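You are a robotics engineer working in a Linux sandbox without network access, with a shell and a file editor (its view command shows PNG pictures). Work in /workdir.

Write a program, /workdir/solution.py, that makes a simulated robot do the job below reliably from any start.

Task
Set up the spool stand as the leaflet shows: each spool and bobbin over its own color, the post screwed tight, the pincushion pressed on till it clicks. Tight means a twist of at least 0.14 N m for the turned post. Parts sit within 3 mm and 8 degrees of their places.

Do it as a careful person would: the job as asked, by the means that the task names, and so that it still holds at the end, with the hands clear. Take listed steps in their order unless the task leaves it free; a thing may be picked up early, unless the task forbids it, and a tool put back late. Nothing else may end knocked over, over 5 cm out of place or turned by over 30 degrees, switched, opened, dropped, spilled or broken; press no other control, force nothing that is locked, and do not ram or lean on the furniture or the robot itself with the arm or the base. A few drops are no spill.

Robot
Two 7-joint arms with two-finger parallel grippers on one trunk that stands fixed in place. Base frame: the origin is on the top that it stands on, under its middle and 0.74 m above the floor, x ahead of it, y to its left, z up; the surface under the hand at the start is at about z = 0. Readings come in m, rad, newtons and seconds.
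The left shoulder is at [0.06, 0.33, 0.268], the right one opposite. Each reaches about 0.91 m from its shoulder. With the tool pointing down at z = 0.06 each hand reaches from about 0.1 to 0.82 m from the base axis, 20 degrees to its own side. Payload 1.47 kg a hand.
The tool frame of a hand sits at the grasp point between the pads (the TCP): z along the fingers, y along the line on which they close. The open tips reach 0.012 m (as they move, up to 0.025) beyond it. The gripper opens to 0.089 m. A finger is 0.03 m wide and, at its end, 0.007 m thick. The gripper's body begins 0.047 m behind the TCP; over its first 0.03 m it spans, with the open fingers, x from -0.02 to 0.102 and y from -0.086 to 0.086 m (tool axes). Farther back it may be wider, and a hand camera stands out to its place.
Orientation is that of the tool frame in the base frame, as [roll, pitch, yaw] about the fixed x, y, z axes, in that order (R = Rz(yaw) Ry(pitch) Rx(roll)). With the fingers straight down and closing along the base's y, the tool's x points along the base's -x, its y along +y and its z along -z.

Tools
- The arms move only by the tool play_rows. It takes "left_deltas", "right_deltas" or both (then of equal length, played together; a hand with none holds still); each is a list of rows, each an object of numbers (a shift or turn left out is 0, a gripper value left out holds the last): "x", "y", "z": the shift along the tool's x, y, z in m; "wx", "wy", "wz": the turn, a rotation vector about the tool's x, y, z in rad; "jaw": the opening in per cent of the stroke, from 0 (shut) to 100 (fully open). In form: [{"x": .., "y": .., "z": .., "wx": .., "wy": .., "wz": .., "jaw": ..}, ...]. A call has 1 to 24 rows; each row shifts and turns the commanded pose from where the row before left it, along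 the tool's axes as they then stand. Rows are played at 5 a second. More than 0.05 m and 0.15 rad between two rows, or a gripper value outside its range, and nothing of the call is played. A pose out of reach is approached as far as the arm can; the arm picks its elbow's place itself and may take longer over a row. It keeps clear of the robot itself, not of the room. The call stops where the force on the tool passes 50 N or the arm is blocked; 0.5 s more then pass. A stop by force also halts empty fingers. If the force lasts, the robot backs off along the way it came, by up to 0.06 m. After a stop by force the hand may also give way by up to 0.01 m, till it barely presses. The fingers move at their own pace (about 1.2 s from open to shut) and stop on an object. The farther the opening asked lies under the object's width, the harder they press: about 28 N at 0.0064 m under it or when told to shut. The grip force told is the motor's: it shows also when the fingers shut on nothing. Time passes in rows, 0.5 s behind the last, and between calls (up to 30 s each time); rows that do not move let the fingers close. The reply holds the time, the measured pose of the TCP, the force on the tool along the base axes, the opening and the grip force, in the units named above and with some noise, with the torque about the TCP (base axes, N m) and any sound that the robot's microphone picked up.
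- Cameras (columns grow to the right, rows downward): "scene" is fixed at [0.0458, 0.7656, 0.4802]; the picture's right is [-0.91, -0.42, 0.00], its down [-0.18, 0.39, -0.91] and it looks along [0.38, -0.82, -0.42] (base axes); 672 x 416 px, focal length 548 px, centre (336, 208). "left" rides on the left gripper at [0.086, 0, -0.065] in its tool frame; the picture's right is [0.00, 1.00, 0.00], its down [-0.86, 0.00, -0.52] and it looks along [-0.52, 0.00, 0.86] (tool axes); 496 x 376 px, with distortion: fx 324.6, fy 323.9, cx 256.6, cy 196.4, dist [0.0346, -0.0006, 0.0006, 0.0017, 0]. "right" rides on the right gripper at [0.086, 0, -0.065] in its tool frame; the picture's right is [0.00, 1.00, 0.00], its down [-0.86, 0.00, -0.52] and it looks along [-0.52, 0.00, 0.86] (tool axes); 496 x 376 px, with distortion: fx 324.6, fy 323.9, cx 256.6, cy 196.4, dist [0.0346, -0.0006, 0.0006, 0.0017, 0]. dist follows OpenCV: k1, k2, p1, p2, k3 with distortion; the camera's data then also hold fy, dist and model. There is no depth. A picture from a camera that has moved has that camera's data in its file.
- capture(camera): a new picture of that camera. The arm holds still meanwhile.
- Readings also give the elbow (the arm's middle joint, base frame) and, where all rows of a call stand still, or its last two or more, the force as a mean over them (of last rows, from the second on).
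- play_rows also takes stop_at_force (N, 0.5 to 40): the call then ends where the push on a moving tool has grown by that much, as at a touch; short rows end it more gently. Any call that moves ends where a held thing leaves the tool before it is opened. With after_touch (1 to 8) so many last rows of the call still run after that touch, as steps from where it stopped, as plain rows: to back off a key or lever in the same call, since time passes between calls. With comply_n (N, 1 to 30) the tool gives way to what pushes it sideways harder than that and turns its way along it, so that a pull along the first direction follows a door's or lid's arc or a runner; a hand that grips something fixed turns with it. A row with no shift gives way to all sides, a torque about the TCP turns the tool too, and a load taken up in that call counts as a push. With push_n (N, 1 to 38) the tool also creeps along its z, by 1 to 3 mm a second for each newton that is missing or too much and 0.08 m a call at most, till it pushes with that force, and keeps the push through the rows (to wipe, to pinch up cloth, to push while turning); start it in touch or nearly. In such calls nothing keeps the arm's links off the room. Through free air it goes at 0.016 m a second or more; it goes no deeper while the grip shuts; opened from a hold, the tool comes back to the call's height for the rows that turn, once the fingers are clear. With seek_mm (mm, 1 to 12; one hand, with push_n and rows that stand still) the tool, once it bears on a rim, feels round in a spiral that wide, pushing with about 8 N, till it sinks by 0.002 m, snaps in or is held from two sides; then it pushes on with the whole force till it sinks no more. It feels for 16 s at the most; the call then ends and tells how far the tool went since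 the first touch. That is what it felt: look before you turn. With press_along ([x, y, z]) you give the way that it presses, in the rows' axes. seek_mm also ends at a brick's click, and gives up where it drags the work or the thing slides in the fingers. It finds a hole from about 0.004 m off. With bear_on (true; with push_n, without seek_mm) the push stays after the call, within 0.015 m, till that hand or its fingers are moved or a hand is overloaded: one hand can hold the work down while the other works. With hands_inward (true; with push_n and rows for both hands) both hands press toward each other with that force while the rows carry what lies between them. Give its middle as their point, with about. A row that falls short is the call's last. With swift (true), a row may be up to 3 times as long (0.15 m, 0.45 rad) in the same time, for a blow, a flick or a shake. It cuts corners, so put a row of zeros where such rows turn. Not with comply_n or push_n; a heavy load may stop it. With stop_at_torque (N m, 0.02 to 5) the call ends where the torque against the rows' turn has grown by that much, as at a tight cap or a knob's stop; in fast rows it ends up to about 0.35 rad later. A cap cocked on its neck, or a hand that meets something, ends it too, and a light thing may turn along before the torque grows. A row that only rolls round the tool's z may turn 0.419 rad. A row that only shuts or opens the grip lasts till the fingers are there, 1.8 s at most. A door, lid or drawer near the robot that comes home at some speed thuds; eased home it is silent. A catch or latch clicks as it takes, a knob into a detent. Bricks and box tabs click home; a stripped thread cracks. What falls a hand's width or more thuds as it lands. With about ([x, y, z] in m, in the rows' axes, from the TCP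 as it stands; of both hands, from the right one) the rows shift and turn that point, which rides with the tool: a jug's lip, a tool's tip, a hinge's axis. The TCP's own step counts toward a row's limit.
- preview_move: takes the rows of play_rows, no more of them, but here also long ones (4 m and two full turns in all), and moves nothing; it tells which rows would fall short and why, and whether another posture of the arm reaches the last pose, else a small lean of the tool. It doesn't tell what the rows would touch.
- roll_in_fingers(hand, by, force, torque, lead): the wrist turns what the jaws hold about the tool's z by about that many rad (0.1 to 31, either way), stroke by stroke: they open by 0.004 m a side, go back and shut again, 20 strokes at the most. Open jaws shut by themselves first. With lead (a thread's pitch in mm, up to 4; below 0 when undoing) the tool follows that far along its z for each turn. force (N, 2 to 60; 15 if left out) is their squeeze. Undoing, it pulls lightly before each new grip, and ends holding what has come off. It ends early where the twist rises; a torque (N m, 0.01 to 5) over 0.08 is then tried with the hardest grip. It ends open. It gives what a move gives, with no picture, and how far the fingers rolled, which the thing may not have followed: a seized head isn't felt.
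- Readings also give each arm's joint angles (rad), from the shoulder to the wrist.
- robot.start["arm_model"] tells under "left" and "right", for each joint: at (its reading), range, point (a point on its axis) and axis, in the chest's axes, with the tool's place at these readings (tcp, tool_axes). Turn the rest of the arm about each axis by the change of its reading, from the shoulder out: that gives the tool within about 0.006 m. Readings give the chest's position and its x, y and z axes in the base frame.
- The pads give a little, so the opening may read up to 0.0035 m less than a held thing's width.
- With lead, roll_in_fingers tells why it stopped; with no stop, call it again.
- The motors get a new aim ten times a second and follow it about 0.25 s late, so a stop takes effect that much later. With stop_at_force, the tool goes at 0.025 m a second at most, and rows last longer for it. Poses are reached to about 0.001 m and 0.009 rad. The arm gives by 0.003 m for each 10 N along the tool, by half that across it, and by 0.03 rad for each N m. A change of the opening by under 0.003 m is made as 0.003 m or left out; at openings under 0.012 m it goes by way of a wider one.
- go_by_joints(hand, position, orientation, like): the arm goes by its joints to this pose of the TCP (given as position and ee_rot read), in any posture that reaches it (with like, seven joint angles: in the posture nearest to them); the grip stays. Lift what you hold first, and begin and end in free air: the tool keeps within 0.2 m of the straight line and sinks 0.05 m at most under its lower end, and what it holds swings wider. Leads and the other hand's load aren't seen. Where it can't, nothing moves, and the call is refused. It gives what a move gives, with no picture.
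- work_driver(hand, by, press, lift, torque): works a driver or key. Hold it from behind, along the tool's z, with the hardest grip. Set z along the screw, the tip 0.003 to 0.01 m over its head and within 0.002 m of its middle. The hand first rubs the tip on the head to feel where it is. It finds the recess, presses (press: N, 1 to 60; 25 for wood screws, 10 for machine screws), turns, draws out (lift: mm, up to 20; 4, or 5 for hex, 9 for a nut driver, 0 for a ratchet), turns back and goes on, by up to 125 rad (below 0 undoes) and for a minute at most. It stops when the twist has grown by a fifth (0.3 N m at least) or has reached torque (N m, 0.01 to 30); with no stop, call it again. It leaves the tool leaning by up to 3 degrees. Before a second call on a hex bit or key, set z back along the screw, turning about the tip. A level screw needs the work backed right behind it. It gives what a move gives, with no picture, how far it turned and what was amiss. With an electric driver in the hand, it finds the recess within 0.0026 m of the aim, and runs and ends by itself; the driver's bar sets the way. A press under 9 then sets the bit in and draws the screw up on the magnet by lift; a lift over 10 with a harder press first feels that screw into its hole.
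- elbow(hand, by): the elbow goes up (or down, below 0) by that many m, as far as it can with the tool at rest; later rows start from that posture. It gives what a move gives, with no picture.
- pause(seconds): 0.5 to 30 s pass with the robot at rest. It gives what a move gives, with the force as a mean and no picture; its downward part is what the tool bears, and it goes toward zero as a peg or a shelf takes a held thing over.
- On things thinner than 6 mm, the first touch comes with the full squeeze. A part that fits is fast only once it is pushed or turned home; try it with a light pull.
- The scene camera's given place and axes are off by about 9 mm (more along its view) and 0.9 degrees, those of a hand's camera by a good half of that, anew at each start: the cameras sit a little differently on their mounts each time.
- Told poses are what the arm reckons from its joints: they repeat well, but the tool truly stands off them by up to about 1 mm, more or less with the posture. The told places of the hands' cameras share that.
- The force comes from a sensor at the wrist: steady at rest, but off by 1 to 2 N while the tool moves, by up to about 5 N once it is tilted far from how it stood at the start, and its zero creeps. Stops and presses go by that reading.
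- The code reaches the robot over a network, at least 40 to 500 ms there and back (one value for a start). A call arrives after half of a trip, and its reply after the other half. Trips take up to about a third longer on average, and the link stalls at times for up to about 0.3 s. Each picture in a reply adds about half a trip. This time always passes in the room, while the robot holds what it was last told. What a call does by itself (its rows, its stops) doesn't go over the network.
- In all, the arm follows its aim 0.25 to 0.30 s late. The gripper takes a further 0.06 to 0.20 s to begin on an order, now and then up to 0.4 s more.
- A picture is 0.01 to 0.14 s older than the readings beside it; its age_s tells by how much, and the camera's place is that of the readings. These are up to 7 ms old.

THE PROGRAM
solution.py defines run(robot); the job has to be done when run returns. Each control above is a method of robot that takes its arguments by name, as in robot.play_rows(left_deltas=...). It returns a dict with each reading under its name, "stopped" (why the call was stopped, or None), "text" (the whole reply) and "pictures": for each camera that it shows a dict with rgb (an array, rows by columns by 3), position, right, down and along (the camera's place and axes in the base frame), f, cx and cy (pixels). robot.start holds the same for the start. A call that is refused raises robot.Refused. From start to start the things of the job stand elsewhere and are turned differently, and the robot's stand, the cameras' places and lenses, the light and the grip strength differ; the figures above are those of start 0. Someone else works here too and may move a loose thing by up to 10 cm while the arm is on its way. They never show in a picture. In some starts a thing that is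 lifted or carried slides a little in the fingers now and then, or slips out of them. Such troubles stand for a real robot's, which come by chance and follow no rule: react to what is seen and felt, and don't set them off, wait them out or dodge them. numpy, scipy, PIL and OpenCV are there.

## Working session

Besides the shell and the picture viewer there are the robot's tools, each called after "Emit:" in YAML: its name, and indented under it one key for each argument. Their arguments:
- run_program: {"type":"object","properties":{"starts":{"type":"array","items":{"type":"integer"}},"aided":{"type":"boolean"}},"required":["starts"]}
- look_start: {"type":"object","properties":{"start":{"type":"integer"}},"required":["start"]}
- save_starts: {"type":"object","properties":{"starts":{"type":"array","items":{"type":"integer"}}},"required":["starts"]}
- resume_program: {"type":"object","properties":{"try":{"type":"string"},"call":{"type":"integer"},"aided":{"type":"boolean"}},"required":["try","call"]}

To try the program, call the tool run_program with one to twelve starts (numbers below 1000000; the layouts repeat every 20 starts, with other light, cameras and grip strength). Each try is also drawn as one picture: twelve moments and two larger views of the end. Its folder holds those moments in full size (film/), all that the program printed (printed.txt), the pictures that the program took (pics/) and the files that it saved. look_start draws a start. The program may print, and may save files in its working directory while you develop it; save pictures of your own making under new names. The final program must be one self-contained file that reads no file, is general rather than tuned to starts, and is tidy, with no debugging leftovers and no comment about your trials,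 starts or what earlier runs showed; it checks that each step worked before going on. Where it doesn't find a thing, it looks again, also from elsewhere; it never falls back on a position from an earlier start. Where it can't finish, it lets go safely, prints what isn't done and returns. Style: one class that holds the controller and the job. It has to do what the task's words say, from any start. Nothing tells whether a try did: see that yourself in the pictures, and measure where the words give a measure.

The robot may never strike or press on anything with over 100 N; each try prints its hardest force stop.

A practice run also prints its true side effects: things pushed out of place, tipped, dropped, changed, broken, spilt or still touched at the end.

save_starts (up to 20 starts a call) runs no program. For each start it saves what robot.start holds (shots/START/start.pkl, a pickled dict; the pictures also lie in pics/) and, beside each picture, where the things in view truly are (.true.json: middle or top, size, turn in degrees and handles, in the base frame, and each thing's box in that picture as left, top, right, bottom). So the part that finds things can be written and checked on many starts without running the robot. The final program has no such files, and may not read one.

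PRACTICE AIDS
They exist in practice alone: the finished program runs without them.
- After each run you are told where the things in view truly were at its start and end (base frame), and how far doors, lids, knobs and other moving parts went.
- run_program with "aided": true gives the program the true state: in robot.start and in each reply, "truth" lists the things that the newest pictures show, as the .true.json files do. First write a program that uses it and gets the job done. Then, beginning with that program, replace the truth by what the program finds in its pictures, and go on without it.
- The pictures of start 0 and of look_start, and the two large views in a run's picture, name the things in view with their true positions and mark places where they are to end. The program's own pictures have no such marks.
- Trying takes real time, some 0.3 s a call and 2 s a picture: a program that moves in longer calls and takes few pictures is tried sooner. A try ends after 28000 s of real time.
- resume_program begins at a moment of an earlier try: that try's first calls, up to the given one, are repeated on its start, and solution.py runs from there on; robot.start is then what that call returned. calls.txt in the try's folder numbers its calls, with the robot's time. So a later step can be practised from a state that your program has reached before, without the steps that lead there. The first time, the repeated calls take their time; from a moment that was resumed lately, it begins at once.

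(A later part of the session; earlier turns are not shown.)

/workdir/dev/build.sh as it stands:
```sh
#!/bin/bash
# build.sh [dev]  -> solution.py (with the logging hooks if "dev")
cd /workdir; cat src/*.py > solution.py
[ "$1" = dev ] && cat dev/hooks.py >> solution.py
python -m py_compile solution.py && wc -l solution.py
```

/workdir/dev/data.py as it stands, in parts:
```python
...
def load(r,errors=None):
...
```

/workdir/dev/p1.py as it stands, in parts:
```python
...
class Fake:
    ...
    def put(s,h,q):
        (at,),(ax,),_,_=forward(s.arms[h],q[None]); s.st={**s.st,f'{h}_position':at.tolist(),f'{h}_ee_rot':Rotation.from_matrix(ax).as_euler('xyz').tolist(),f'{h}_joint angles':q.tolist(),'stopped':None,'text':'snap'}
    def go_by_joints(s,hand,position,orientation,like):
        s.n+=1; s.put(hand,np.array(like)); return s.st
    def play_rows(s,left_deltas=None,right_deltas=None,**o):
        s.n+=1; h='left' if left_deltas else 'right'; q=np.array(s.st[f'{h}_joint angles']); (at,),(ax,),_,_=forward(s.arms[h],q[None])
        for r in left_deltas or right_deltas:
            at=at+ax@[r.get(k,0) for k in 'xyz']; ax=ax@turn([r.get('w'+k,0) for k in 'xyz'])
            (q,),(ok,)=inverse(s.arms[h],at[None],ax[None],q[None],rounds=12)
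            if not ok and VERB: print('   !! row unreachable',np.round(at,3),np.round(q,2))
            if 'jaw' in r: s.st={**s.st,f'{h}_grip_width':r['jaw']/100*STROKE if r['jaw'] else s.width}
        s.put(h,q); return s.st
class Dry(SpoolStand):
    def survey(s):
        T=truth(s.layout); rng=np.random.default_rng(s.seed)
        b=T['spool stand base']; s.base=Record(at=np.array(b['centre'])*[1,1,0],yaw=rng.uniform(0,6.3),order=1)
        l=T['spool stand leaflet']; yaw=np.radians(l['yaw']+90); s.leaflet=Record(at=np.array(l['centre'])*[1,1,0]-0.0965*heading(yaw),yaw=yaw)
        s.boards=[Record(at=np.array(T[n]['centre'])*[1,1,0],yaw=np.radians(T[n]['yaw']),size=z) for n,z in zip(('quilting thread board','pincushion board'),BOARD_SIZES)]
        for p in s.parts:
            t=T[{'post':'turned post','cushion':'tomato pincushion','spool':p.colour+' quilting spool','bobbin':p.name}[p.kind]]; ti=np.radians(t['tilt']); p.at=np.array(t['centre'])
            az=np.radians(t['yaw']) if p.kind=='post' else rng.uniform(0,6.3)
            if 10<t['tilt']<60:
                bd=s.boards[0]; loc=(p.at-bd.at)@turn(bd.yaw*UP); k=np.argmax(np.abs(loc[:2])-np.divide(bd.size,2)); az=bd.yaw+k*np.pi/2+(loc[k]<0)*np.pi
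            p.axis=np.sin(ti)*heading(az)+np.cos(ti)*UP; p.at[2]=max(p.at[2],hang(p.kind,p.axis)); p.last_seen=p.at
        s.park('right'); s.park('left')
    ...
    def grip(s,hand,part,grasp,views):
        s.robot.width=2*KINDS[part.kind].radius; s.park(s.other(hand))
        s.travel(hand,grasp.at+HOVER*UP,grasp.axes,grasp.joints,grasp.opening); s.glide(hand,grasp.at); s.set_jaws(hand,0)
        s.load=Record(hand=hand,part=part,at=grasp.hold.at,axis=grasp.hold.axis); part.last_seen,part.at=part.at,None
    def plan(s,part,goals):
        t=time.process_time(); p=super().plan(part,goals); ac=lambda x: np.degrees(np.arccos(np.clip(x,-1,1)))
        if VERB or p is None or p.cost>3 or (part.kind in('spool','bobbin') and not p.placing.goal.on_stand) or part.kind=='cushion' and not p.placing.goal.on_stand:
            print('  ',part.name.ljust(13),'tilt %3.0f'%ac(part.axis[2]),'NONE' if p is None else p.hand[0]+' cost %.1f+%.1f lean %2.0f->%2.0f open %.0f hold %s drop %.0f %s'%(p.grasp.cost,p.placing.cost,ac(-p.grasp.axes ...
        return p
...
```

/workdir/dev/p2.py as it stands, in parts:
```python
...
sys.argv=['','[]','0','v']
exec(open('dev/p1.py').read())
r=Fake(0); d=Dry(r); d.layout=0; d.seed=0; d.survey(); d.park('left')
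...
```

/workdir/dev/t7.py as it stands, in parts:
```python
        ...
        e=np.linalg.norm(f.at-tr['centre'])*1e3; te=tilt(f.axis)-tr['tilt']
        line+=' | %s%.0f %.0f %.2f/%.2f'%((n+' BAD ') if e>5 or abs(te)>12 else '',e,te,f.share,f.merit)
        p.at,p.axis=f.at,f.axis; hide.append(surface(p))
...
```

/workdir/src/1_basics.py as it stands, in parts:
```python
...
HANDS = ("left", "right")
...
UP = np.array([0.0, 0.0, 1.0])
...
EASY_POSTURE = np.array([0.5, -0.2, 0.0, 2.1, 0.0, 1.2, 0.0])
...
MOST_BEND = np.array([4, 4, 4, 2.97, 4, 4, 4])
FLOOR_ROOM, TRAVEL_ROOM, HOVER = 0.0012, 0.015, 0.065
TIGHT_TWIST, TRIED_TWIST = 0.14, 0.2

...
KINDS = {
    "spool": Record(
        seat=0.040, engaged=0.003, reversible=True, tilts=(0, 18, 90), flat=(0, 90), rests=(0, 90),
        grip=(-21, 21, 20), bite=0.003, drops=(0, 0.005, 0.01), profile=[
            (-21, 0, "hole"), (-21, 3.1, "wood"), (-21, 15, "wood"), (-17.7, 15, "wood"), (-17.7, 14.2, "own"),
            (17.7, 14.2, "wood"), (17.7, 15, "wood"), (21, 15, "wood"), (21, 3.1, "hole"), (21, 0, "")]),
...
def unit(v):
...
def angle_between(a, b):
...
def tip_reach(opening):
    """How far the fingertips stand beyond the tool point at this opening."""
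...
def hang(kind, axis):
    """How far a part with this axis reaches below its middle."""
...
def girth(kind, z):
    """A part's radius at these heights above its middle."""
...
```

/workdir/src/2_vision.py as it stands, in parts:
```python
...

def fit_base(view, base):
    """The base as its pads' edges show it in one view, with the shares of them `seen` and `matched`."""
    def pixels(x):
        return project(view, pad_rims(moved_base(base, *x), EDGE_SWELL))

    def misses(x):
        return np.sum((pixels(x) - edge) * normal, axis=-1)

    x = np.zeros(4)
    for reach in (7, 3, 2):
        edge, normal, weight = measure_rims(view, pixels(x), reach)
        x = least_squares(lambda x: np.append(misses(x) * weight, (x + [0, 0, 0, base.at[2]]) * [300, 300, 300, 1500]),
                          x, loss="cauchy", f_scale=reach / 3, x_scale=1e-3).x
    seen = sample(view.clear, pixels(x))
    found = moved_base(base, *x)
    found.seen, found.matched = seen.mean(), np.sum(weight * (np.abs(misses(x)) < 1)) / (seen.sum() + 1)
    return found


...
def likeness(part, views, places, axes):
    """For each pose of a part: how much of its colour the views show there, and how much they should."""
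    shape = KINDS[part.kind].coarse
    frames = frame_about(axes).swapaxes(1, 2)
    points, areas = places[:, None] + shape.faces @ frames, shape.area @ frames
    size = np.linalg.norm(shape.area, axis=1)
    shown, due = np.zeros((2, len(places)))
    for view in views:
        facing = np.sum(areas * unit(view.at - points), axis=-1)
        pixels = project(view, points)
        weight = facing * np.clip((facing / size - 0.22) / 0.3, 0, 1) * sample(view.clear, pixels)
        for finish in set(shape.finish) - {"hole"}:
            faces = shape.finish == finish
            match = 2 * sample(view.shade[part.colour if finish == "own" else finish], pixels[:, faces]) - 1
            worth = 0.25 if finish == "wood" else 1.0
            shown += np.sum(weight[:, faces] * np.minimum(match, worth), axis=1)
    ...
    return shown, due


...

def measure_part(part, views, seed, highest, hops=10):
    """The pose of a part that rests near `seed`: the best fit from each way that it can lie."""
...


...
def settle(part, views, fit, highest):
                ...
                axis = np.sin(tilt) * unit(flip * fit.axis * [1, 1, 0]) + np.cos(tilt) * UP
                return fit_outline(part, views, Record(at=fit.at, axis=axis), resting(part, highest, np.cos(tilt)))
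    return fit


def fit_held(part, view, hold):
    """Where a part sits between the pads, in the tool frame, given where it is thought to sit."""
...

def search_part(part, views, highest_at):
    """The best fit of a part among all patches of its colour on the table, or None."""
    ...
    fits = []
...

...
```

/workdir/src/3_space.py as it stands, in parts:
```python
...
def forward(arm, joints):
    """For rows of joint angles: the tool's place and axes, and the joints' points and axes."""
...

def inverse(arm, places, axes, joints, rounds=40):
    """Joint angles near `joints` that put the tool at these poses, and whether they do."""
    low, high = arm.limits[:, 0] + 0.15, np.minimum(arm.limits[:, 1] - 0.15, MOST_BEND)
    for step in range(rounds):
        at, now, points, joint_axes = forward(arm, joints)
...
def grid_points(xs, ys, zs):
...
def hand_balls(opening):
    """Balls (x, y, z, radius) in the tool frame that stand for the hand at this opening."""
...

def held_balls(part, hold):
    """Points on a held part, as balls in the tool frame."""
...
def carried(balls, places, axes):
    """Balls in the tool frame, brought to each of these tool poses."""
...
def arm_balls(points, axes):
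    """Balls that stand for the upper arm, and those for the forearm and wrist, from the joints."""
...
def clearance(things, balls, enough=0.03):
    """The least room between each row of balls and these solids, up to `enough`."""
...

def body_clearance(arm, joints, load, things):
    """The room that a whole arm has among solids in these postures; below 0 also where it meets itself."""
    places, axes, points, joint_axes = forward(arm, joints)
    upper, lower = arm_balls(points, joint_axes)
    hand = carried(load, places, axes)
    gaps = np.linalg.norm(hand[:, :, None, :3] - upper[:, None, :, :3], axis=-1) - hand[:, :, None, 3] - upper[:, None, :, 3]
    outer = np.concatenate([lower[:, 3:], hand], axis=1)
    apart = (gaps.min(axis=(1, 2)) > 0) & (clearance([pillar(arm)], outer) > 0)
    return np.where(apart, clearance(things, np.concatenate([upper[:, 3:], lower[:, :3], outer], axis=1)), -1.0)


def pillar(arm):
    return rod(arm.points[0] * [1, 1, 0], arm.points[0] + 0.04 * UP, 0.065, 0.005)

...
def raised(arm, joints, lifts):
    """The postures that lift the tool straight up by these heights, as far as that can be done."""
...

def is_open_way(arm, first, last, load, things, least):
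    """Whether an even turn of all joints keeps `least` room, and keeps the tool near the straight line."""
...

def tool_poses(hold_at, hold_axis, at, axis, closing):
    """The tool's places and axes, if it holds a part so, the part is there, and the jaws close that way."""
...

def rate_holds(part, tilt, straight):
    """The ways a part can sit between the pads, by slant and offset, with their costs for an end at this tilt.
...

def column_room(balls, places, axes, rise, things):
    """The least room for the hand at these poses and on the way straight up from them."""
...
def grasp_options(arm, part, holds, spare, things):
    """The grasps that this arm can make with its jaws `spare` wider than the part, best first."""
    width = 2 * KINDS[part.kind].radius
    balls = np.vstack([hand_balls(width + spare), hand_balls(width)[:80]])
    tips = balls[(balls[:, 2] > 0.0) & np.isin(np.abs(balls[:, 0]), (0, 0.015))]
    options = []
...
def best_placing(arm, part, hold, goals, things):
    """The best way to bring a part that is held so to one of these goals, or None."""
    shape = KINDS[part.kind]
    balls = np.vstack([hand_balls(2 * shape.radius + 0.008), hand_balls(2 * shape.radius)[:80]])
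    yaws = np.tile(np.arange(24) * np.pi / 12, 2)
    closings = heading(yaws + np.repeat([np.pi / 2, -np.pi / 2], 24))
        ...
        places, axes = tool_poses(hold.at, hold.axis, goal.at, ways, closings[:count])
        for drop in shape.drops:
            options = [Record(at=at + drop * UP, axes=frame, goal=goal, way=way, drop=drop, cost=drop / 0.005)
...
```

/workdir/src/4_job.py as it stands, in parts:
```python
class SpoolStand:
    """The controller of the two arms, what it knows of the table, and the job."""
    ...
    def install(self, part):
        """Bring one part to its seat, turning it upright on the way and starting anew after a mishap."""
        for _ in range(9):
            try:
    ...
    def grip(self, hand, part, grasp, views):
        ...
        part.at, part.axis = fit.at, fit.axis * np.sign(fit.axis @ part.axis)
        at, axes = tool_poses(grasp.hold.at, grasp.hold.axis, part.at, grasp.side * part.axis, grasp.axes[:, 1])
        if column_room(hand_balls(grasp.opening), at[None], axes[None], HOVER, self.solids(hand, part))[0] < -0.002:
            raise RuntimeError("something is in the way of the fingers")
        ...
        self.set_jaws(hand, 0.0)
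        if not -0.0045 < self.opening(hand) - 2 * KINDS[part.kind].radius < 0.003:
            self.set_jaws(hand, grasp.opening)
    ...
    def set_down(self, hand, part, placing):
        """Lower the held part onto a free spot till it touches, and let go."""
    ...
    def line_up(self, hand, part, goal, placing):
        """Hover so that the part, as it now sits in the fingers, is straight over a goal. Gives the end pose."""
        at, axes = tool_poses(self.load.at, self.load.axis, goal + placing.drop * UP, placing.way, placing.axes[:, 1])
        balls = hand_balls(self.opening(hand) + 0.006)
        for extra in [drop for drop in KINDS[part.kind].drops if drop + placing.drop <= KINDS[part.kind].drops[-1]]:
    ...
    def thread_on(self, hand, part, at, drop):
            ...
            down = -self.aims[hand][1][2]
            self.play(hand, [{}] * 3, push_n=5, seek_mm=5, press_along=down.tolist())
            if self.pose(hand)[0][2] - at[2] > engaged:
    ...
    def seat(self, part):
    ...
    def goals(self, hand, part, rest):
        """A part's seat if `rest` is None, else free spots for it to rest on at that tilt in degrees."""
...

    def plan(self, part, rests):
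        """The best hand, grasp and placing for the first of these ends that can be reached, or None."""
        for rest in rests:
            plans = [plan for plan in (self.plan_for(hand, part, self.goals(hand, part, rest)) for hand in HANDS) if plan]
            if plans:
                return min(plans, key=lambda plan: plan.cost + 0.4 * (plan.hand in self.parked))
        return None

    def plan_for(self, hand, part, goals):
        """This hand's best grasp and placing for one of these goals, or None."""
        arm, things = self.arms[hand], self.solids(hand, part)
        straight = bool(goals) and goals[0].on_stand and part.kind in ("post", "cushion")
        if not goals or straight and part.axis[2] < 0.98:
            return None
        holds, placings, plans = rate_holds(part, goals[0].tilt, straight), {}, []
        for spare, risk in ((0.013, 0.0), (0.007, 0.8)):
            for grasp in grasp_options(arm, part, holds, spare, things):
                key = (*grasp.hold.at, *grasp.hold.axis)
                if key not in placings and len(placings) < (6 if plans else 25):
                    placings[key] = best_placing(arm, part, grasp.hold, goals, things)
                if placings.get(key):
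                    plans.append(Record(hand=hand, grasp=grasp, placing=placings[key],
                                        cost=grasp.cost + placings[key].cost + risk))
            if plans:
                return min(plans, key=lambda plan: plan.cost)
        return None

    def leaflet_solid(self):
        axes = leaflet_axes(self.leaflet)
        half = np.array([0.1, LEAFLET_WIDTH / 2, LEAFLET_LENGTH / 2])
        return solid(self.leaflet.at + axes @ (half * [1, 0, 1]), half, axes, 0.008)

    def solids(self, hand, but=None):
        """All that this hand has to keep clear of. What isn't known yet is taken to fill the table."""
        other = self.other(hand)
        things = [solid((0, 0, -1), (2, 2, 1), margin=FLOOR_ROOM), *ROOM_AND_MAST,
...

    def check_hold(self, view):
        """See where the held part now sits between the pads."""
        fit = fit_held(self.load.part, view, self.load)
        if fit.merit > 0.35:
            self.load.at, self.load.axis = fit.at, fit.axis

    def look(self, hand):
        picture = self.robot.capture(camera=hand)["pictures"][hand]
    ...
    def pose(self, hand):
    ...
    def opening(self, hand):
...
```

```bash
cd /workdir && cat > dev/ed.py <<'E'
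def sub(path, old, new, count=1):
    s=open(path).read(); assert old in s, old; open(path,'w').write(s.replace(old,new,count))
def between(path, first, last, new):
    s=open(path).read(); i=s.index(first); j=s.index(last,i); open(path,'w').write(s[:i]+new+s[j:])
B,V,S,J='src/1_basics.py','src/2_vision.py','src/3_space.py','src/4_job.py'
E
python - <<'E'
exec(open('dev/ed.py').read())
between(S,'def body_clearance(','def pillar(','''def body_clearance(arm, joints, load, things):
    """The least room that a whole arm has in these postures, among solids and from itself."""
    places, axes, points, joint_axes = forward(arm, joints)
    upper, lower = arm_balls(points, joint_axes)
    hand = carried(load, places, axes)
    stout = hand[:, load[:, 3] > 0.01, None]
    gaps = np.linalg.norm(stout[..., :3] - upper[:, None, :, :3], axis=-1) - stout[..., 3] - upper[:, None, :, 3]
    outer = np.concatenate([lower[:, 3:], hand], axis=1)
    own = np.minimum(gaps.min(axis=(1, 2)), clearance([pillar(arm)], outer)) + 0.008
    return np.minimum(own, clearance(things, np.concatenate([upper[:, 3:], lower[:, :3], outer], axis=1)))


''')
between(S,'def is_open_way(','def tool_poses(','''def is_open_way(arm, first, last, load, things):
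    """Whether an even turn of all joints keeps clear. Only next to a tight end may it be as tight as there."""
    length = np.abs((last - first) * [1, 1, 1, 1, 0.8, 0.8, 0.4]).max()
    for spacing in (0.15, 0.025):
        steps = np.linspace(0, 1, 3 + int(length / spacing))
        room = body_clearance(arm, first + steps[:, None] * (last - first), load, things)
        due = np.minimum(room[0] + 0.04 * length * steps, room[-1] + 0.04 * length * (1 - steps)) - 0.002
        if np.any(room < np.minimum(due, TRAVEL_ROOM)):
            return False
    return True


def in_pieces(arm, first, last):
    """The postures that cut an even turn of all joints into pieces in which the tool goes nearly straight."""
    steps = np.linspace(0, 1, 11)[:, None]
    places = forward(arm, first + steps * (last - first))[0]
    if (np.linalg.norm(places - places[0] - steps * (places[-1] - places[0]), axis=1).max() < 0.14
            and places[:, 2].min() > min(places[0, 2], places[-1, 2]) - 0.03):
        return [last]
    return in_pieces(arm, first, (first + last) / 2) + in_pieces(arm, (first + last) / 2, last)


def find_way(arm, first, last, load, things):
    """A way between two postures: how far to lift the tool first, and the postures to pass from there."""
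    def roomy(rows):
        room = body_clearance(arm, rows, load, things)
        return np.flatnonzero(room >= min(TRAVEL_ROOM, room.max() - 0.002))

    lifts = (0.0, 0.025, 0.05, 0.08, 0.115, 0.155, 0.2)
    starts, ends = raised(arm, first, lifts), raised(arm, last, lifts)
    pairs = sorted(product(roomy(starts), roomy(ends)), key=sum)
    for i, j in pairs:
        if is_open_way(arm, starts[i], ends[j], load, things):
            return lifts[i], in_pieces(arm, starts[i], ends[j])

    (i, j), chance = pairs[len(pairs) // 2], np.random.default_rng(0)
    middles = starts[i] + chance.uniform(size=(400, 1)) * (ends[j] - starts[i])
    middles += chance.uniform(size=(400, 1)) * (EASY_POSTURE - middles + chance.normal(size=(400, 7)) * 0.6)
    middles = np.clip(middles, *joint_bounds(arm))
    middles = middles[body_clearance(arm, middles, load, things) > TRAVEL_ROOM]
    trees = [[starts[i]]], [[ends[j]]]
    for middle in sorted(middles, key=lambda row: np.sum((row - starts[i]) ** 2 + (row - ends[j]) ** 2)):
        for tree in trees:
            nearest = sorted(tree[1:], key=lambda way: np.abs(way[-1] - middle).sum())[:2]
            tree += next(([way + [middle]] for way in tree[:1] + nearest
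                          if is_open_way(arm, way[-1], middle, load, things)), [])
        if all(tree[-1][-1] is middle for tree in trees):
            way = trees[0][-1] + trees[1][-1][-2::-1]
            return lifts[i], [piece for a, b in zip(way, way[1:]) for piece in in_pieces(arm, a, b)]
    raise RuntimeError("there is no free way for the arm")


''')
sub(S,'''    low, high = arm.limits[:, 0] + 0.15, np.minimum(arm.limits[:, 1] - 0.15, MOST_BEND)
''','''    low, high = joint_bounds(arm)
''')
sub(S,'def inverse(','''def joint_bounds(arm):
    return arm.limits[:, 0] + 0.15, np.minimum(arm.limits[:, 1] - 0.15, MOST_BEND)


def inverse(''')
between(S,'def tool_poses(','def rate_holds(','''def is_end_hold(hold_axis):
    """Whether a part with this axis in the tool frame is held by its flat ends, not round its girth."""
    return abs(hold_axis[1]) > 0.5


def across(hold_axis):
    """The tool's axis that stands square to a held part's."""
    return np.eye(3)[0 if is_end_hold(hold_axis) else 1]


def held_width(kind, hold_axis):
    return 2 * (KINDS[kind].half if is_end_hold(hold_axis) else KINDS[kind].radius)


def tool_poses(hold_at, hold_axis, at, axis, sideways):
    """The tool's places and axes, if it holds a part so, the part is there, and `across` it points `sideways`."""
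    def frame(first, second):
        first, second = np.broadcast_arrays(first, second)
        second = unit(second - first * np.sum(first * second, axis=-1, keepdims=True))
        return np.stack([first, second, np.cross(first, second)], axis=-1)

    axes = frame(axis, sideways) @ frame(hold_axis, across(hold_axis)).T
    return at - (axes @ hold_at[..., None])[..., 0], axes


''')
sub(S,'''def column_room(''','''def end_holds(part):
    """The ways a part that lies flat can sit between the pads with its ends, with their costs."""
    shape = KINDS[part.kind]
    offsets = grid_points(np.arange(-0.009, 0.0091, 0.003), (0,), np.arange(-0.003, shape.radius - FLOOR_ROOM, 0.0015))
    cost = 1.5 + 5000 * offsets[:, 0] ** 2 + 100 * np.abs(offsets[:, 2] - 0.005)
    return Record(at=([0, 0, tip_reach(2 * shape.half)] + offsets * [1, 1, -1])[None], axis=np.eye(3)[1:2], cost=cost[None])


def column_room(''')
sub(S,'''    width = 2 * KINDS[part.kind].radius
    balls = np.vstack([hand_balls(width + spare), hand_balls(width)[:80]])
''','''    width = held_width(part.kind, holds.axis[0])
    balls = working_balls(width, spare)
''')
sub(S,'''    shape = KINDS[part.kind]
    balls = np.vstack([hand_balls(2 * shape.radius + 0.008), hand_balls(2 * shape.radius)[:80]])
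''','''    balls = working_balls(held_width(part.kind, hold.axis), 0.008)
''')
sub(S,'for drop in shape.drops:','for drop in KINDS[part.kind].drops:')
sub(S,'''def held_balls(''','''def working_balls(width, spare):
    """The hand with its jaws `spare` wider than a part, and its fingers' ends when shut on that."""
    shut = hand_balls(width)
    return np.vstack([hand_balls(width + spare), shut[shut[:, 3] < 0.002]])


def held_balls(''')
sub(S,'''        for drop in KINDS[part.kind].drops:
            options = [Record(at=at + drop * UP, axes=frame, goal=goal, way=way, drop=drop, cost=drop / 0.005)
                       for at, frame, way in zip(places, axes, ways) if frame[2, 2] < -0.1]
''','''        inward = np.maximum(ways @ unit((arm.points[0] - goal.at) * [1, 1, 0]), 0) * (not KINDS[part.kind].reversible)
        for drop in KINDS[part.kind].drops:
            options = [Record(at=at + drop * UP, axes=frame, goal=goal, way=way, drop=drop, cost=drop / 0.005 + cost)
                       for at, frame, way, cost in zip(places, axes, ways, 4 * inward) if frame[2, 2] < -0.1]
''')
sub(S,'''    """The best way to bring a part that is held so to one of these goals, or None."""''','''    """The best way to bring a part that is held so to one of these goals, or None.

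    A part that is laid down should point away from the shoulder, to leave room for the next grasp.
    """''')
sub(B,'''flat=(0, 90), rests=(0, 90),
        grip=(-6''','''flat=(0, 90), rests=(0, 38, 90),
        grip=(-6''')
between(J,'    def plan(','    def leaflet_solid(','''    def plan(self, part, rests):
        """The best hand, grasp and placing for one of these ends, counting what is left to do there; or None."""
        tilt = np.degrees(angle_between(part.axis, UP))
        tilt = min(tilt, 180 - tilt) if KINDS[part.kind].reversible else tilt
        plans = []
        for rest in rests:
            left = 0.0 if rest is None else 2.0 + 3.0 * (rest > 45) + 8.0 * (tilt - rest * (rest > 45) < 20)
            for hand in HANDS:
                if all(plan.cost > left for plan in plans):
                    plans += self.plans_for(hand, part, self.goals(hand, part, rest), left + 0.4 * (hand in self.parked))
        return min(plans, key=lambda plan: plan.cost, default=None)

    def plans_for(self, hand, part, goals, cost):
        """This hand's good grasps, each with its placing at one of these goals and its cost on top of `cost`."""
        arm, things, placings, plans = self.arms[hand], self.solids(hand, part), {}, []
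        straight = bool(goals) and goals[0].on_stand and part.kind in ("post", "cushion")
        if not goals or straight and part.axis[2] < 0.98:
            return []
        choices = [rate_holds(part, goals[0].tilt, straight)]
        if KINDS[part.kind].reversible and goals[0].tilt > 1.5 and abs(part.axis[2]) < 0.5:
            choices.append(end_holds(part))
        for holds, (spare, risk) in product(choices, ((0.013, 0.0), (0.007, 0.8))):
            if any(plan.cost < cost + risk + 1.5 for plan in plans):
                continue
            placings.clear()
            for grasp in grasp_options(arm, part, holds, spare, things):
                key = (*grasp.hold.at, *grasp.hold.axis)
                if key not in placings and len(placings) < (6 if any(placings.values()) else 25):
                    placings[key] = best_placing(arm, part, grasp.hold, goals, things)
                if placings.get(key):
                    plans.append(Record(hand=hand, grasp=grasp, placing=placings[key],
                                        cost=cost + risk + grasp.cost + placings[key].cost))
        return plans

''')
sub(J,'grasp.side * part.axis, grasp.axes[:, 1])','grasp.side * part.axis,\n                              grasp.axes @ across(grasp.hold.axis))')
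sub(J,'placing.way, placing.axes[:, 1])','placing.way,\n                              placing.axes @ across(self.load.axis))')
sub(J,'self.opening(hand) - 2 * KINDS[part.kind].radius < 0.003','self.opening(hand) - held_width(part.kind, grasp.hold.axis) < 0.003')
sub(J,'''        fit = fit_held(self.load.part, view, self.load)
        if fit.merit > 0.35:
            self.load.at, self.load.axis = fit.at, fit.axis
''','''        if not is_end_hold(self.load.axis):
            fit = fit_held(self.load.part, view, self.load)
            if fit.merit > 0.35:
                self.load.at, self.load.axis = fit.at, fit.axis
''')
P='dev/p1.py'
sub(P,"s.robot.width=2*KINDS[part.kind].radius","s.robot.width=held_width(part.kind,grasp.hold.axis)")
sub(P,"    def check_hold","    def set_down(s,h,p,pl):\n        super().set_down(h,p,pl)\n        if 0<pl.goal.tilt<0.8: p.at=pl.goal.at+(KINDS[p.kind].half-hang(p.kind,pl.way))*UP; p.axis=UP\n    def check_hold")
sub(P,"p.cost>3 or (part.kind in('spool','bobbin') and not p.placing.goal.on_stand) or part.kind=='cushion' and not p.placing.goal.on_stand","p.cost>3 and not(part.kind=='post' and p.cost<6.5 and p.placing.goal.tilt==0)")
sub(P,"t=T[{","t=T.get({"); sub(P,"'bobbin':p.name}[p.kind]];","'bobbin':p.name}[p.kind])\n            if t is None: p.done=True; p.at=s.seat(p); continue\n            pass;")
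sub(P,"    def look(","    def install(s,p):\n        if not p.done: super().install(p)\n    def look(")
sub(J,'range(9)','range(TRIES)'); sub(B,'TIGHT_TWIST,','TRIES = 9\nTIGHT_TWIST,'); sub(P,'VERB=','TRIES=5\nVERB=')
E
cat > dev/dry.sh <<'E'
(timeout 570 python dev/p1.py "range(0,10)" $1 2>&1| grep -v "in place\|is set up" > v/o1.txt &  timeout 570 python dev/p1.py "range(10,20)" $1 2>&1| grep -v "in place\|is set up" > v/o2.txt; wait) ; cat v/o1.txt v/o2.txt | uniq | grep -v calls
E
bash dev/dry.sh 0
```

```text
== layout 0
   blue bobbin   tilt  35 l cost 2.5+0.7 lean 18->52 open 33 hold [12. 22.] drop 0 seat 16s
== layout 1
   blue bobbin   tilt  90 l cost 1.8+0.7 lean 30->22 open 33 hold [-6. 22.] drop 3 rest [0.36 0.24 0.01] 38 13s
== layout 2
   blue bobbin   tilt  36 r cost 2.1+0.5 lean  9->45 open 33 hold [12. 22.] drop 0 seat 17s
== layout 3
== layout 4
   pincushion    tilt 180 r cost 1.5+0.2 lean 52->32 open 64 hold [-1. 10.] drop 0 rest [ 0.37 -0.34  0.03] 95 6s
   pincushion    tilt  95 r cost 1.7+0.1 lean 50->45 open 64 hold [ 1. 16.] drop 0 rest [ 0.37 -0.32  0.02] 0 1s
== layout 5
   pincushion    tilt 180 r cost 1.5+0.2 lean 60->25 open 64 hold [ 2. 10.] drop 0 rest [ 0.34 -0.42  0.03] 95 6s
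   pincushion    tilt  95 r cost 2.2+0.4 lean 27->68 open 64 hold [-6. 16.] drop 0 rest [ 0.36 -0.41  0.02] 0 2s
== layout 6
   post          tilt  90 r cost 0.3+0.2 lean  0-> 0 open 39 hold [-34.  22.] drop 0 rest [ 0.36 -0.4   0.01] 90 4s
   blue bobbin   tilt  90 l cost 2.3+0.4 lean 15->52 open 33 hold [-6. 22.] drop 0 rest [0.36 0.12 0.02] 38 8s
== layout 7
   blue bobbin   tilt  38 l cost 2.8+1.1 lean 31-> 8 open 33 hold [ 9. 20.] drop 3 seat 17s
== layout 8
The post: the arm fell short
The post: there is no free way for the arm
The red spool: there is no free way for the arm
The yellow spool: there is no free way for the arm
The blue spool: there is no free way for the arm
Stopping: there is no free way for the arm
While withdrawing: there is no free way for the arm
Not done: post, red spool, yellow spool, blue spool, red bobbin, yellow bobbin, blue bobbin, pincushion.
== layout 10
   yellow bobbin tilt  90 l cost 5.7+1.2 lean 27->29 open 27 hold [-9. 23.] drop 6 rest [0.31 0.16 0.02] 38 5s
   blue bobbin   tilt  40 l cost 1.6+0.1 lean 10-> 8 open 33 hold [-0. 22.] drop 0 rest [0.32 0.13 0.02] 38 17s
   pincushion    tilt  77 r cost 1.2+0.0 lean 47->30 open 64 hold [-0. 17.] drop 0 rest [ 0.32 -0.17  0.03] 0 2s
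== layout 11
   blue bobbin   tilt  90 l cost 2.3+0.1 lean 15-> 0 open 25 hold [ 3. 22.] drop 0 rest [ 0.26 -0.02  0.02] 90 14s
   blue bobbin   tilt  90 l cost 1.3+0.4 lean  0->52 open 33 hold [-6. 22.] drop 0 rest [ 0.26 -0.02  0.02] 38 10s
   pincushion    tilt   0 r cost 0.3+0.1 lean 15->15 open 64 hold [ 2. 18.] drop 0 rest [ 0.32 -0.38  0.03] 0 4s
== layout 12
   red bobbin    tilt  39 l cost 1.3+0.0 lean 21->22 open 33 hold [ 9. 20.] drop 0 rest [0.34 0.23 0.02] 38 17s
== layout 13
   pincushion    tilt  76 r cost 1.0+0.3 lean 38->38 open 64 hold [-4. 17.] drop 0 rest [ 0.33 -0.2   0.03] 0 2s
== layout 14
   post          tilt  90 l cost 3.2+1.6 lean 23->68 open 39 hold [29.  7.] drop 0 rest [ 0.24 -0.29  0.06] 0 2s
== layout 15
   post          tilt  98 r cost 0.4+0.1 lean 15->23 open 39 hold [-32.  32.] drop 0 rest [ 0.34 -0.24  0.02] 90 3s
   pincushion    tilt  75 r cost 1.2+0.1 lean 38->38 open 64 hold [ 4. 17.] drop 0 rest [ 0.22 -0.07  0.02] 0 2s
== layout 16
   yellow spool  tilt  90 l cost 3.9+1.0 lean 45->45 open 43 hold [ 3. 28.] drop 0 seat 11s
== layout 17
   post          tilt  84 r cost 4.4+0.4 lean 41->45 open 39 hold [27.  1.] drop 0 rest [ 0.21 -0.04  0.06] 0 3s
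   pincushion    tilt   0 r cost 0.8+0.0 lean 23->23 open 64 hold [ 2. 17.] drop 0 rest [ 0.21 -0.02  0.03] 0 4s
== layout 18
   blue bobbin   tilt  41 r cost 2.5+0.6 lean 10->38 open 33 hold [12. 22.] drop 0 seat 15s
   pincushion    tilt 180 r cost 1.5+0.2 lean 60->25 open 64 hold [ 2. 10.] drop 0 rest [ 0.36 -0.28  0.03] 95 7s
   pincushion    tilt  95 r cost 1.6+0.0 lean 65->30 open 64 hold [-0. 17.] drop 0 rest [ 0.36 -0.26  0.02] 0 1s
== layout 19
   yellow bobbin tilt  90 l cost 2.5+0.3 lean 15->52 open 33 hold [-6. 22.] drop 0 rest [0.27 0.1  0.02] 38 9s
```

```bash
cd /workdir && cat > dev/hooks.py <<'E'


# ======== DEV HOOKS ========
import pickle, time, traceback, functools
np.set_printoptions(suppress=True, linewidth=200)
LOG = open('log.txt', 'w'); TRUE = {}; TAPE = []; DEPTH = [0]; CTL = []
def log(*a): print(' ' * DEPTH[0] + ' '.join(str(x) for x in a), file=LOG, flush=True)
def mm(v): return np.round(np.asarray(v, float) * 1e3, 1)
def tname(p): return {'post': 'turned post', 'cushion': 'tomato pincushion', 'spool': p.colour + ' quilting spool', 'bobbin': p.name}[p.kind]
def tilt_of(p, a): return np.degrees(np.arccos(np.clip(abs(a[2]) if KINDS[p.kind].reversible else a[2], -1, 1)))
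def versus(p, at, axis):
    t = TRUE.get(tname(p))
    s = f'{p.name} at {mm(at)} tilt {tilt_of(p, axis):.0f} az {np.degrees(np.arctan2(axis[1], axis[0])):.0f}'
    return s + (f" | ERR {mm(at - t['centre'])} true tilt {t['tilt']} (#{t['n']})" if t else '')
class Proxy:
    def __init__(s, r):
        s.r, s.start, s.Refused, s.n = r, r.start, r.Refused, 0; s.note(r.start); TAPE.append(r.start)
    def note(s, rep):
        for t in rep.get('truth') or []:
            o = TRUE.get(t['name'])
            if o and np.linalg.norm(np.subtract(o['centre'], t['centre'])) > 0.003 and not (CTL and CTL[0].load and tname(CTL[0].load.part) == t['name']):
                log(f"** {t['name']} moved {o['centre']} (#{o['n']}) -> {t['centre']} tilt {t['tilt']}")
            TRUE[t['name']] = {**t, 'n': s.n}
    def __getattr__(s, name):
        def call(**k):
            s.n += 1
            try: rep = getattr(s.r, name)(**k)
            except s.Refused as e:
                log(f'#{s.n} {name} REFUSED {e}', k); TAPE.append(str(e)); raise
            TAPE.append(rep)
            h = k.get('hand') or k.get('camera') or ('left' if 'left_deltas' in k else 'right' if 'right_deltas' in k else None)
            if name == 'capture': log(f'#{s.n} capture {h}'); s.note(rep)
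            elif h:
                rows = k.get(h + '_deltas', []); o = {a: (np.round(b, 2).tolist() if a == 'press_along' else b) for a, b in k.items() if a not in (h + '_deltas', 'hand', 'position', 'orientation', 'like')}
                extra = [l for l in rep['text'].split('\n') if any(w in l for w in ('heard', 'rolled', 'went since', 'short'))]
                log(f"#{s.n} t{rep['time']:.0f} {name[:4]} {h[0]} {len(rows) or ''} {o or ''} p{mm(rep[h + '_position'])} w{rep[h + '_grip_width'] * 1e3:.1f} F{np.round(rep[h + '_contact_force'], 1)} q{np.round(rep[h + '_joint angles'], 2)}", rep['stopped'] or '', extra or '',
                    'POSTURE OFF' if 'like' in k and np.abs(np.subtract(k['like'], rep[h + '_joint angles'])).max() > 0.2 else '')
            else: log(f"#{s.n} {name} torque", rep['left_torque'], rep['right_torque'])
            return rep
        return call
def wrap(name, after=None):
    f = getattr(SpoolStand, name)
    @functools.wraps(f)
    def g(self, *a, **k):
        log('>', name, *[getattr(x, 'name', x) for x in a if isinstance(x, str) or hasattr(x, 'name')]); DEPTH[0] += 1; t = time.process_time()
        try:
            r = f(self, *a, **k)
            if after: after(self, r, *a, **k)
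            return r
        except Exception as e:
            if not getattr(e, 'told', 0): log('!!', name, repr(e)); e.told = 1
            raise
        finally:
            DEPTH[0] -= 1
    setattr(SpoolStand, name, g)
def a_plan(s, p, part, rests):
    ac = lambda x: np.degrees(np.arccos(np.clip(x, -1, 1)))
    log('NONE' if p is None else p.hand + ' cost %.1f+%.1f lean %2.0f->%2.0f open %.0f hold %s %s drop %.0f %s' % (p.grasp.cost, p.placing.cost, ac(-p.grasp.axes[2, 2]), ac(-p.placing.axes[2, 2]), p.grasp.opening * 1e3, mm(p.grasp.hold.at), np.round(p.grasp.hold.axis, 2), p.placing.drop * 1e3, 'seat' if p.placing.goal.on_stand else 'rest %s %.0f' % (mm(p.placing.goal.at), np.degrees(p.placing.goal.tilt))))
def a_part(s, r, *a):
    p = next(x for x in a if hasattr(x, 'kind')); log(versus(p, p.at, p.axis) if p.at is not None else f'{p.name} NOT FOUND')
def a_hold(s, r, *a):
    if s.load:
        at, ax = s.pose(s.load.hand); log('held', mm(s.load.at), np.round(s.load.axis, 3), versus(s.load.part, at + ax @ s.load.at, ax @ s.load.axis))
def a_base(s, r, *a):
    t = TRUE.get('spool stand base'); log('base', r, mm(s.base.at), '%.2f' % np.degrees(s.base.yaw), t and mm(s.base.at - t['centre'])[:2], *(np.round(s.cameras[x].error * 1e3, 1) for x in a if isinstance(x, str)))
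def a_survey(s, r):
    for b, n in zip(s.boards + [s.leaflet], ('quilting thread board', 'pincushion board', 'spool stand leaflet')):
        t = TRUE.get(n); log(n, mm(b.at), '%.0f %.2f' % (np.degrees(b.yaw), b.score), t and (t['centre'], t['yaw']))
for n, f in dict(survey=a_survey, install=None, plan=a_plan, grip=a_hold, set_down=None, mount=None, thread_on=None, screw_tight=None, press_on=None, press_from_above=None, release=None, confirm=None,
                 inspect=None, recover=None, withdraw=None, calibrate=a_base, check_base=a_base, find_base=a_base, search=a_part, measure=a_part, check_hold=a_hold, sits=lambda s, r, *a: log(r), holds_twist=lambda s, r, *a: log(r)).items():
    if hasattr(SpoolStand, n): wrap(n, f)
def spy(name, fmt):
    f = globals()[name]
    def g(*a, **k):
        r = f(*a, **k)
        if sys._getframe(1).f_locals.get('self') is not None or name == 'settle' and sys._getframe(2).f_code.co_name == 'measure': log(name, fmt(r))
        return r
    globals()[name] = g
import sys
FIT = lambda r: r and f'{mm(r.at)} {np.round(r.axis, 2)} merit {r.merit:.2f} share {r.share:.2f} seen {np.round(r.seen, 2)} matched {np.round(r.matched, 2)}'
for n in ('fit_outline', 'measure_part', 'fit_held', 'search_part'): spy(n, FIT)
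spy('fit_base', lambda r: f'{mm(r.at)} seen {r.seen:.2f} matched {r.matched:.2f}')
def run(robot):
    try:
        CTL.append(SpoolStand(Proxy(robot))); CTL[0].run()
    except Exception:
        traceback.print_exc(file=sys.stdout); log(traceback.format_exc())
    log('cpu %.0f' % time.process_time())
    if not hasattr(robot, 'replay'): pickle.dump(TAPE, open('tape.pkl', 'wb'))
E
bash dev/build.sh dev
```

```text
1797 solution.py
```

Emit:
run_program:
  starts: [0,21,24]
  aided: true

```text
start 0: the program ran to its end; ended at 1491 s after 675 calls; force stops 0; side effects: none; picture: runs/011_start0/film.png
truly, at the start (base frame, m): spool stand base middle [0.361, -0.016, 0.041], turned -109.0 degrees; red quilting spool middle [0.215, 0.131, 0.015], turned 87.0 degrees; red bobbin middle [0.416, 0.281, 0.011], turned -82.0 degrees; yellow quilting spool middle [0.335, 0.244, 0.029], turned 100.0 degrees; yellow bobbin middle [0.256, 0.289, 0.014], turned 84.0 degrees; blue quilting spool middle [0.44, 0.216, 0.015], turned 95.0 degrees; blue bobbin middle [0.244, 0.199, 0.011], turned 105.0 degrees; turned post middle [0.374, -0.225, 0.02], turned 114.0 degrees; tomato pincushion middle [0.288, -0.229, 0.032], turned -105.0 degrees; spool stand leaflet middle [0.602, 0.014, 0.133], turned -96.0 degrees; quilting thread board middle [0.33, 0.21, 0.004], turned -90.0 degrees; pincushion board middle [0.32, -0.218, 0.004], turned -84.0 degrees
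truly, at the end (base frame, m): spool stand base middle [0.355, -0.017, 0.041], turned -114.0 degrees; red quilting spool middle [0.351, 0.028, 0.04], turned 8.0 degrees; red bobbin middle [0.351, 0.028, 0.067], turned -121.0 degrees; yellow quilting spool middle [0.319, -0.045, 0.04], turned 33.0 degrees; yellow bobbin middle [0.318, -0.044, 0.067], turned 128.0 degrees; blue quilting spool middle [0.448, 0.211, 0.015], turned 92.0 degrees; blue bobbin middle [0.243, 0.199, 0.011], turned 102.0 degrees; turned post middle [0.355, -0.017, 0.068], turned -111.0 degrees; tomato pincushion middle [0.355, -0.017, 0.131], turned -82.0 degrees; quilting thread board middle [0.329, 0.21, 0.004], turned -90.0 degrees
The post is in place.
The red spool: it isn't on its seat
The red spool: it isn't on its seat
The red spool is in place.
The yellow spool: it isn't on its seat
The yellow spool is in place.
The blue spool: it found no way there; nothing moved
The blue spool: it found no way there; nothing moved
The blue spool: it found no way there; nothing moved
The blue spool: it found no way there; nothing moved
The blue spool: it found no way there; nothing moved
The blue spool: it found no way there; nothing moved
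The blue spool: it found no way there; nothing moved
The blue spool: it found no way there; nothing moved
The blue spool: it found no way there; nothing moved
The blue spool: it found no way there; nothing moved
The blue spool: it found no way there; nothing moved
The blue spool: it found no way there; nothing moved
The blue spool: it found no way there; nothing moved
The blue spool: it found no way there; nothing moved
The blue spool: it found no way there; nothing moved
The blue spool: it found no way there; nothing moved
The blue spool: it found no way there; nothing moved
The blue spool: it found no way there; nothing moved
The red bobbin is in place.
The yellow bobbin is in place.
The pincushion: the arm fell short
The pincushion is in place.
Not done: blue spool, blue bobbin.

start 21: the program ran to its end; ended at 908 s after 423 calls; force stops 0; side effects: none; picture: runs/011_start21/film.png
truly, at the start (base frame, m): spool stand base middle [0.29, -0.11, 0.041], turned -90.0 degrees; red quilting spool middle [0.17, 0.03, 0.015], turned -88.0 degrees; red bobbin middle [0.213, 0.13, 0.014], turned -38.0 degrees; yellow quilting spool middle [0.302, 0.135, 0.029], turned 131.0 degrees; yellow bobbin middle [0.228, 0.068, 0.014], turned -112.0 degrees; blue quilting spool middle [0.256, 0.011, 0.029], turned 119.0 degrees; blue bobbin middle [0.356, 0.234, 0.01], turned -23.0 degrees; turned post middle [0.343, -0.248, 0.021], turned 7.0 degrees; tomato pincushion middle [0.252, -0.238, 0.032], turned -174.0 degrees; spool stand leaflet middle [0.532, -0.237, 0.133], turned -93.0 degrees; pincushion board middle [0.289, -0.301, 0.004], turned -89.0 degrees; quilting thread board middle [0.28, 0.11, 0.004], turned -90.0 degrees
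truly, at the end (base frame, m): spool stand base middle [0.29, -0.11, 0.041], turned -90.0 degrees; red quilting spool middle [0.267, -0.071, 0.04], turned -164.0 degrees; red bobbin middle [0.267, -0.07, 0.067], turned -69.0 degrees; yellow quilting spool middle [0.266, -0.15, 0.04], turned 91.0 degrees; yellow bobbin middle [0.266, -0.149, 0.067], turned -114.0 degrees; blue quilting spool middle [0.336, -0.111, 0.04], turned 129.0 degrees; blue bobbin middle [0.335, -0.11, 0.067], turned -33.0 degrees; turned post middle [0.328, -0.046, 0.024], turned -47.0 degrees; tomato pincushion middle [0.252, -0.238, 0.032], turned -174.0 degrees; pincushion board middle [0.289, -0.301, 0.004], turned -89.0 degrees; spool stand leaflet middle [0.532, -0.237, 0.133], turned -93.0 degrees
The post: it has slipped out of the fingers
The post: no free grasp was found
The post: it found no way there; nothing moved
The post: it found no way there; nothing moved
The post: it found no way there; nothing moved
The post: it found no way there; nothing moved
The post: no free grasp was found
The post: no free grasp was found
The post: it found no way there; nothing moved
The post: it found no way there; nothing moved
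The post: it found no way there; nothing moved
The post: it found no way there; nothing moved
The red spool: it found no way there; nothing moved
The red spool is in place.
The yellow spool is in place.
The blue spool is in place.
The red bobbin is in place.
The yellow bobbin is in place.
The blue bobbin: it has slipped out of the fingers
The blue bobbin is in place.
Not done: post, pincushion.

start 24: the program ran to its end; ended at 1329 s after 498 calls; force stops 0; side effects: none; picture: runs/011_start24/film.png
truly, at the start (base frame, m): spool stand base middle [0.353, -0.001, 0.041], turned -91.0 degrees; red quilting spool middle [0.341, 0.11, 0.029], turned -169.0 degrees; red bobbin middle [0.38, 0.179, 0.014], turned 81.0 degrees; yellow quilting spool middle [0.317, 0.218, 0.029], turned 96.0 degrees; yellow bobbin middle [0.393, 0.279, 0.014], turned 75.0 degrees; blue quilting spool middle [0.294, 0.355, 0.015], turned 176.0 degrees; blue bobbin middle [0.396, 0.134, 0.014], turned -159.0 degrees; turned post middle [0.342, -0.125, 0.019], turned -41.0 degrees; tomato pincushion middle [0.327, -0.361, 0.024], turned 18.0 degrees; spool stand leaflet middle [0.555, 0.049, 0.133], turned -85.0 degrees; quilting thread board middle [0.33, 0.21, 0.004], turned -90.0 degrees; pincushion board middle [0.33, -0.2, 0.004], turned -90.0 degrees
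truly, at the end (base frame, m): spool stand base middle [0.348, -0.001, 0.041], turned -92.0 degrees; red quilting spool middle [0.328, 0.04, 0.04], turned -169.0 degrees; red bobbin middle [0.328, 0.04, 0.067], turned 84.0 degrees; yellow quilting spool middle [0.325, -0.04, 0.04], turned 9.0 degrees; yellow bobbin middle [0.323, -0.04, 0.067], turned -49.0 degrees; blue quilting spool middle [0.395, -0.003, 0.04], turned -47.0 degrees; blue bobbin middle [0.394, -0.003, 0.067], turned -128.0 degrees; turned post middle [0.348, -0.001, 0.068], turned 66.0 degrees; tomato pincushion middle [0.327, -0.361, 0.024], turned 18.0 degrees; quilting thread board middle [0.33, 0.21, 0.004], turned -90.0 degrees
The post: it found no way there; nothing moved
The post: it found no way there; nothing moved
The post: the arm fell short
The post: it found no way there; nothing moved
The post: it found no way there; nothing moved
The post: the arm fell short
The post: the spot to set it down on isn't free
The post is in place.
The red spool is in place.
The yellow spool is in place.
The blue spool is in place.
The red bobbin: it isn't on its seat
The red bobbin is in place.
The yellow bobbin: it isn't on its seat
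The yellow bobbin is in place.
The blue bobbin is in place.
The pincushion: it has been moved
The pincushion: it has been moved
The pincushion: it has been moved
The pincushion: it has been moved
The pincushion: it has been moved
The pincushion: it has been moved
The pincushion: it has been moved
The pincushion: it has been moved
The pincushion: it has been moved
Not done: pincushion.
```

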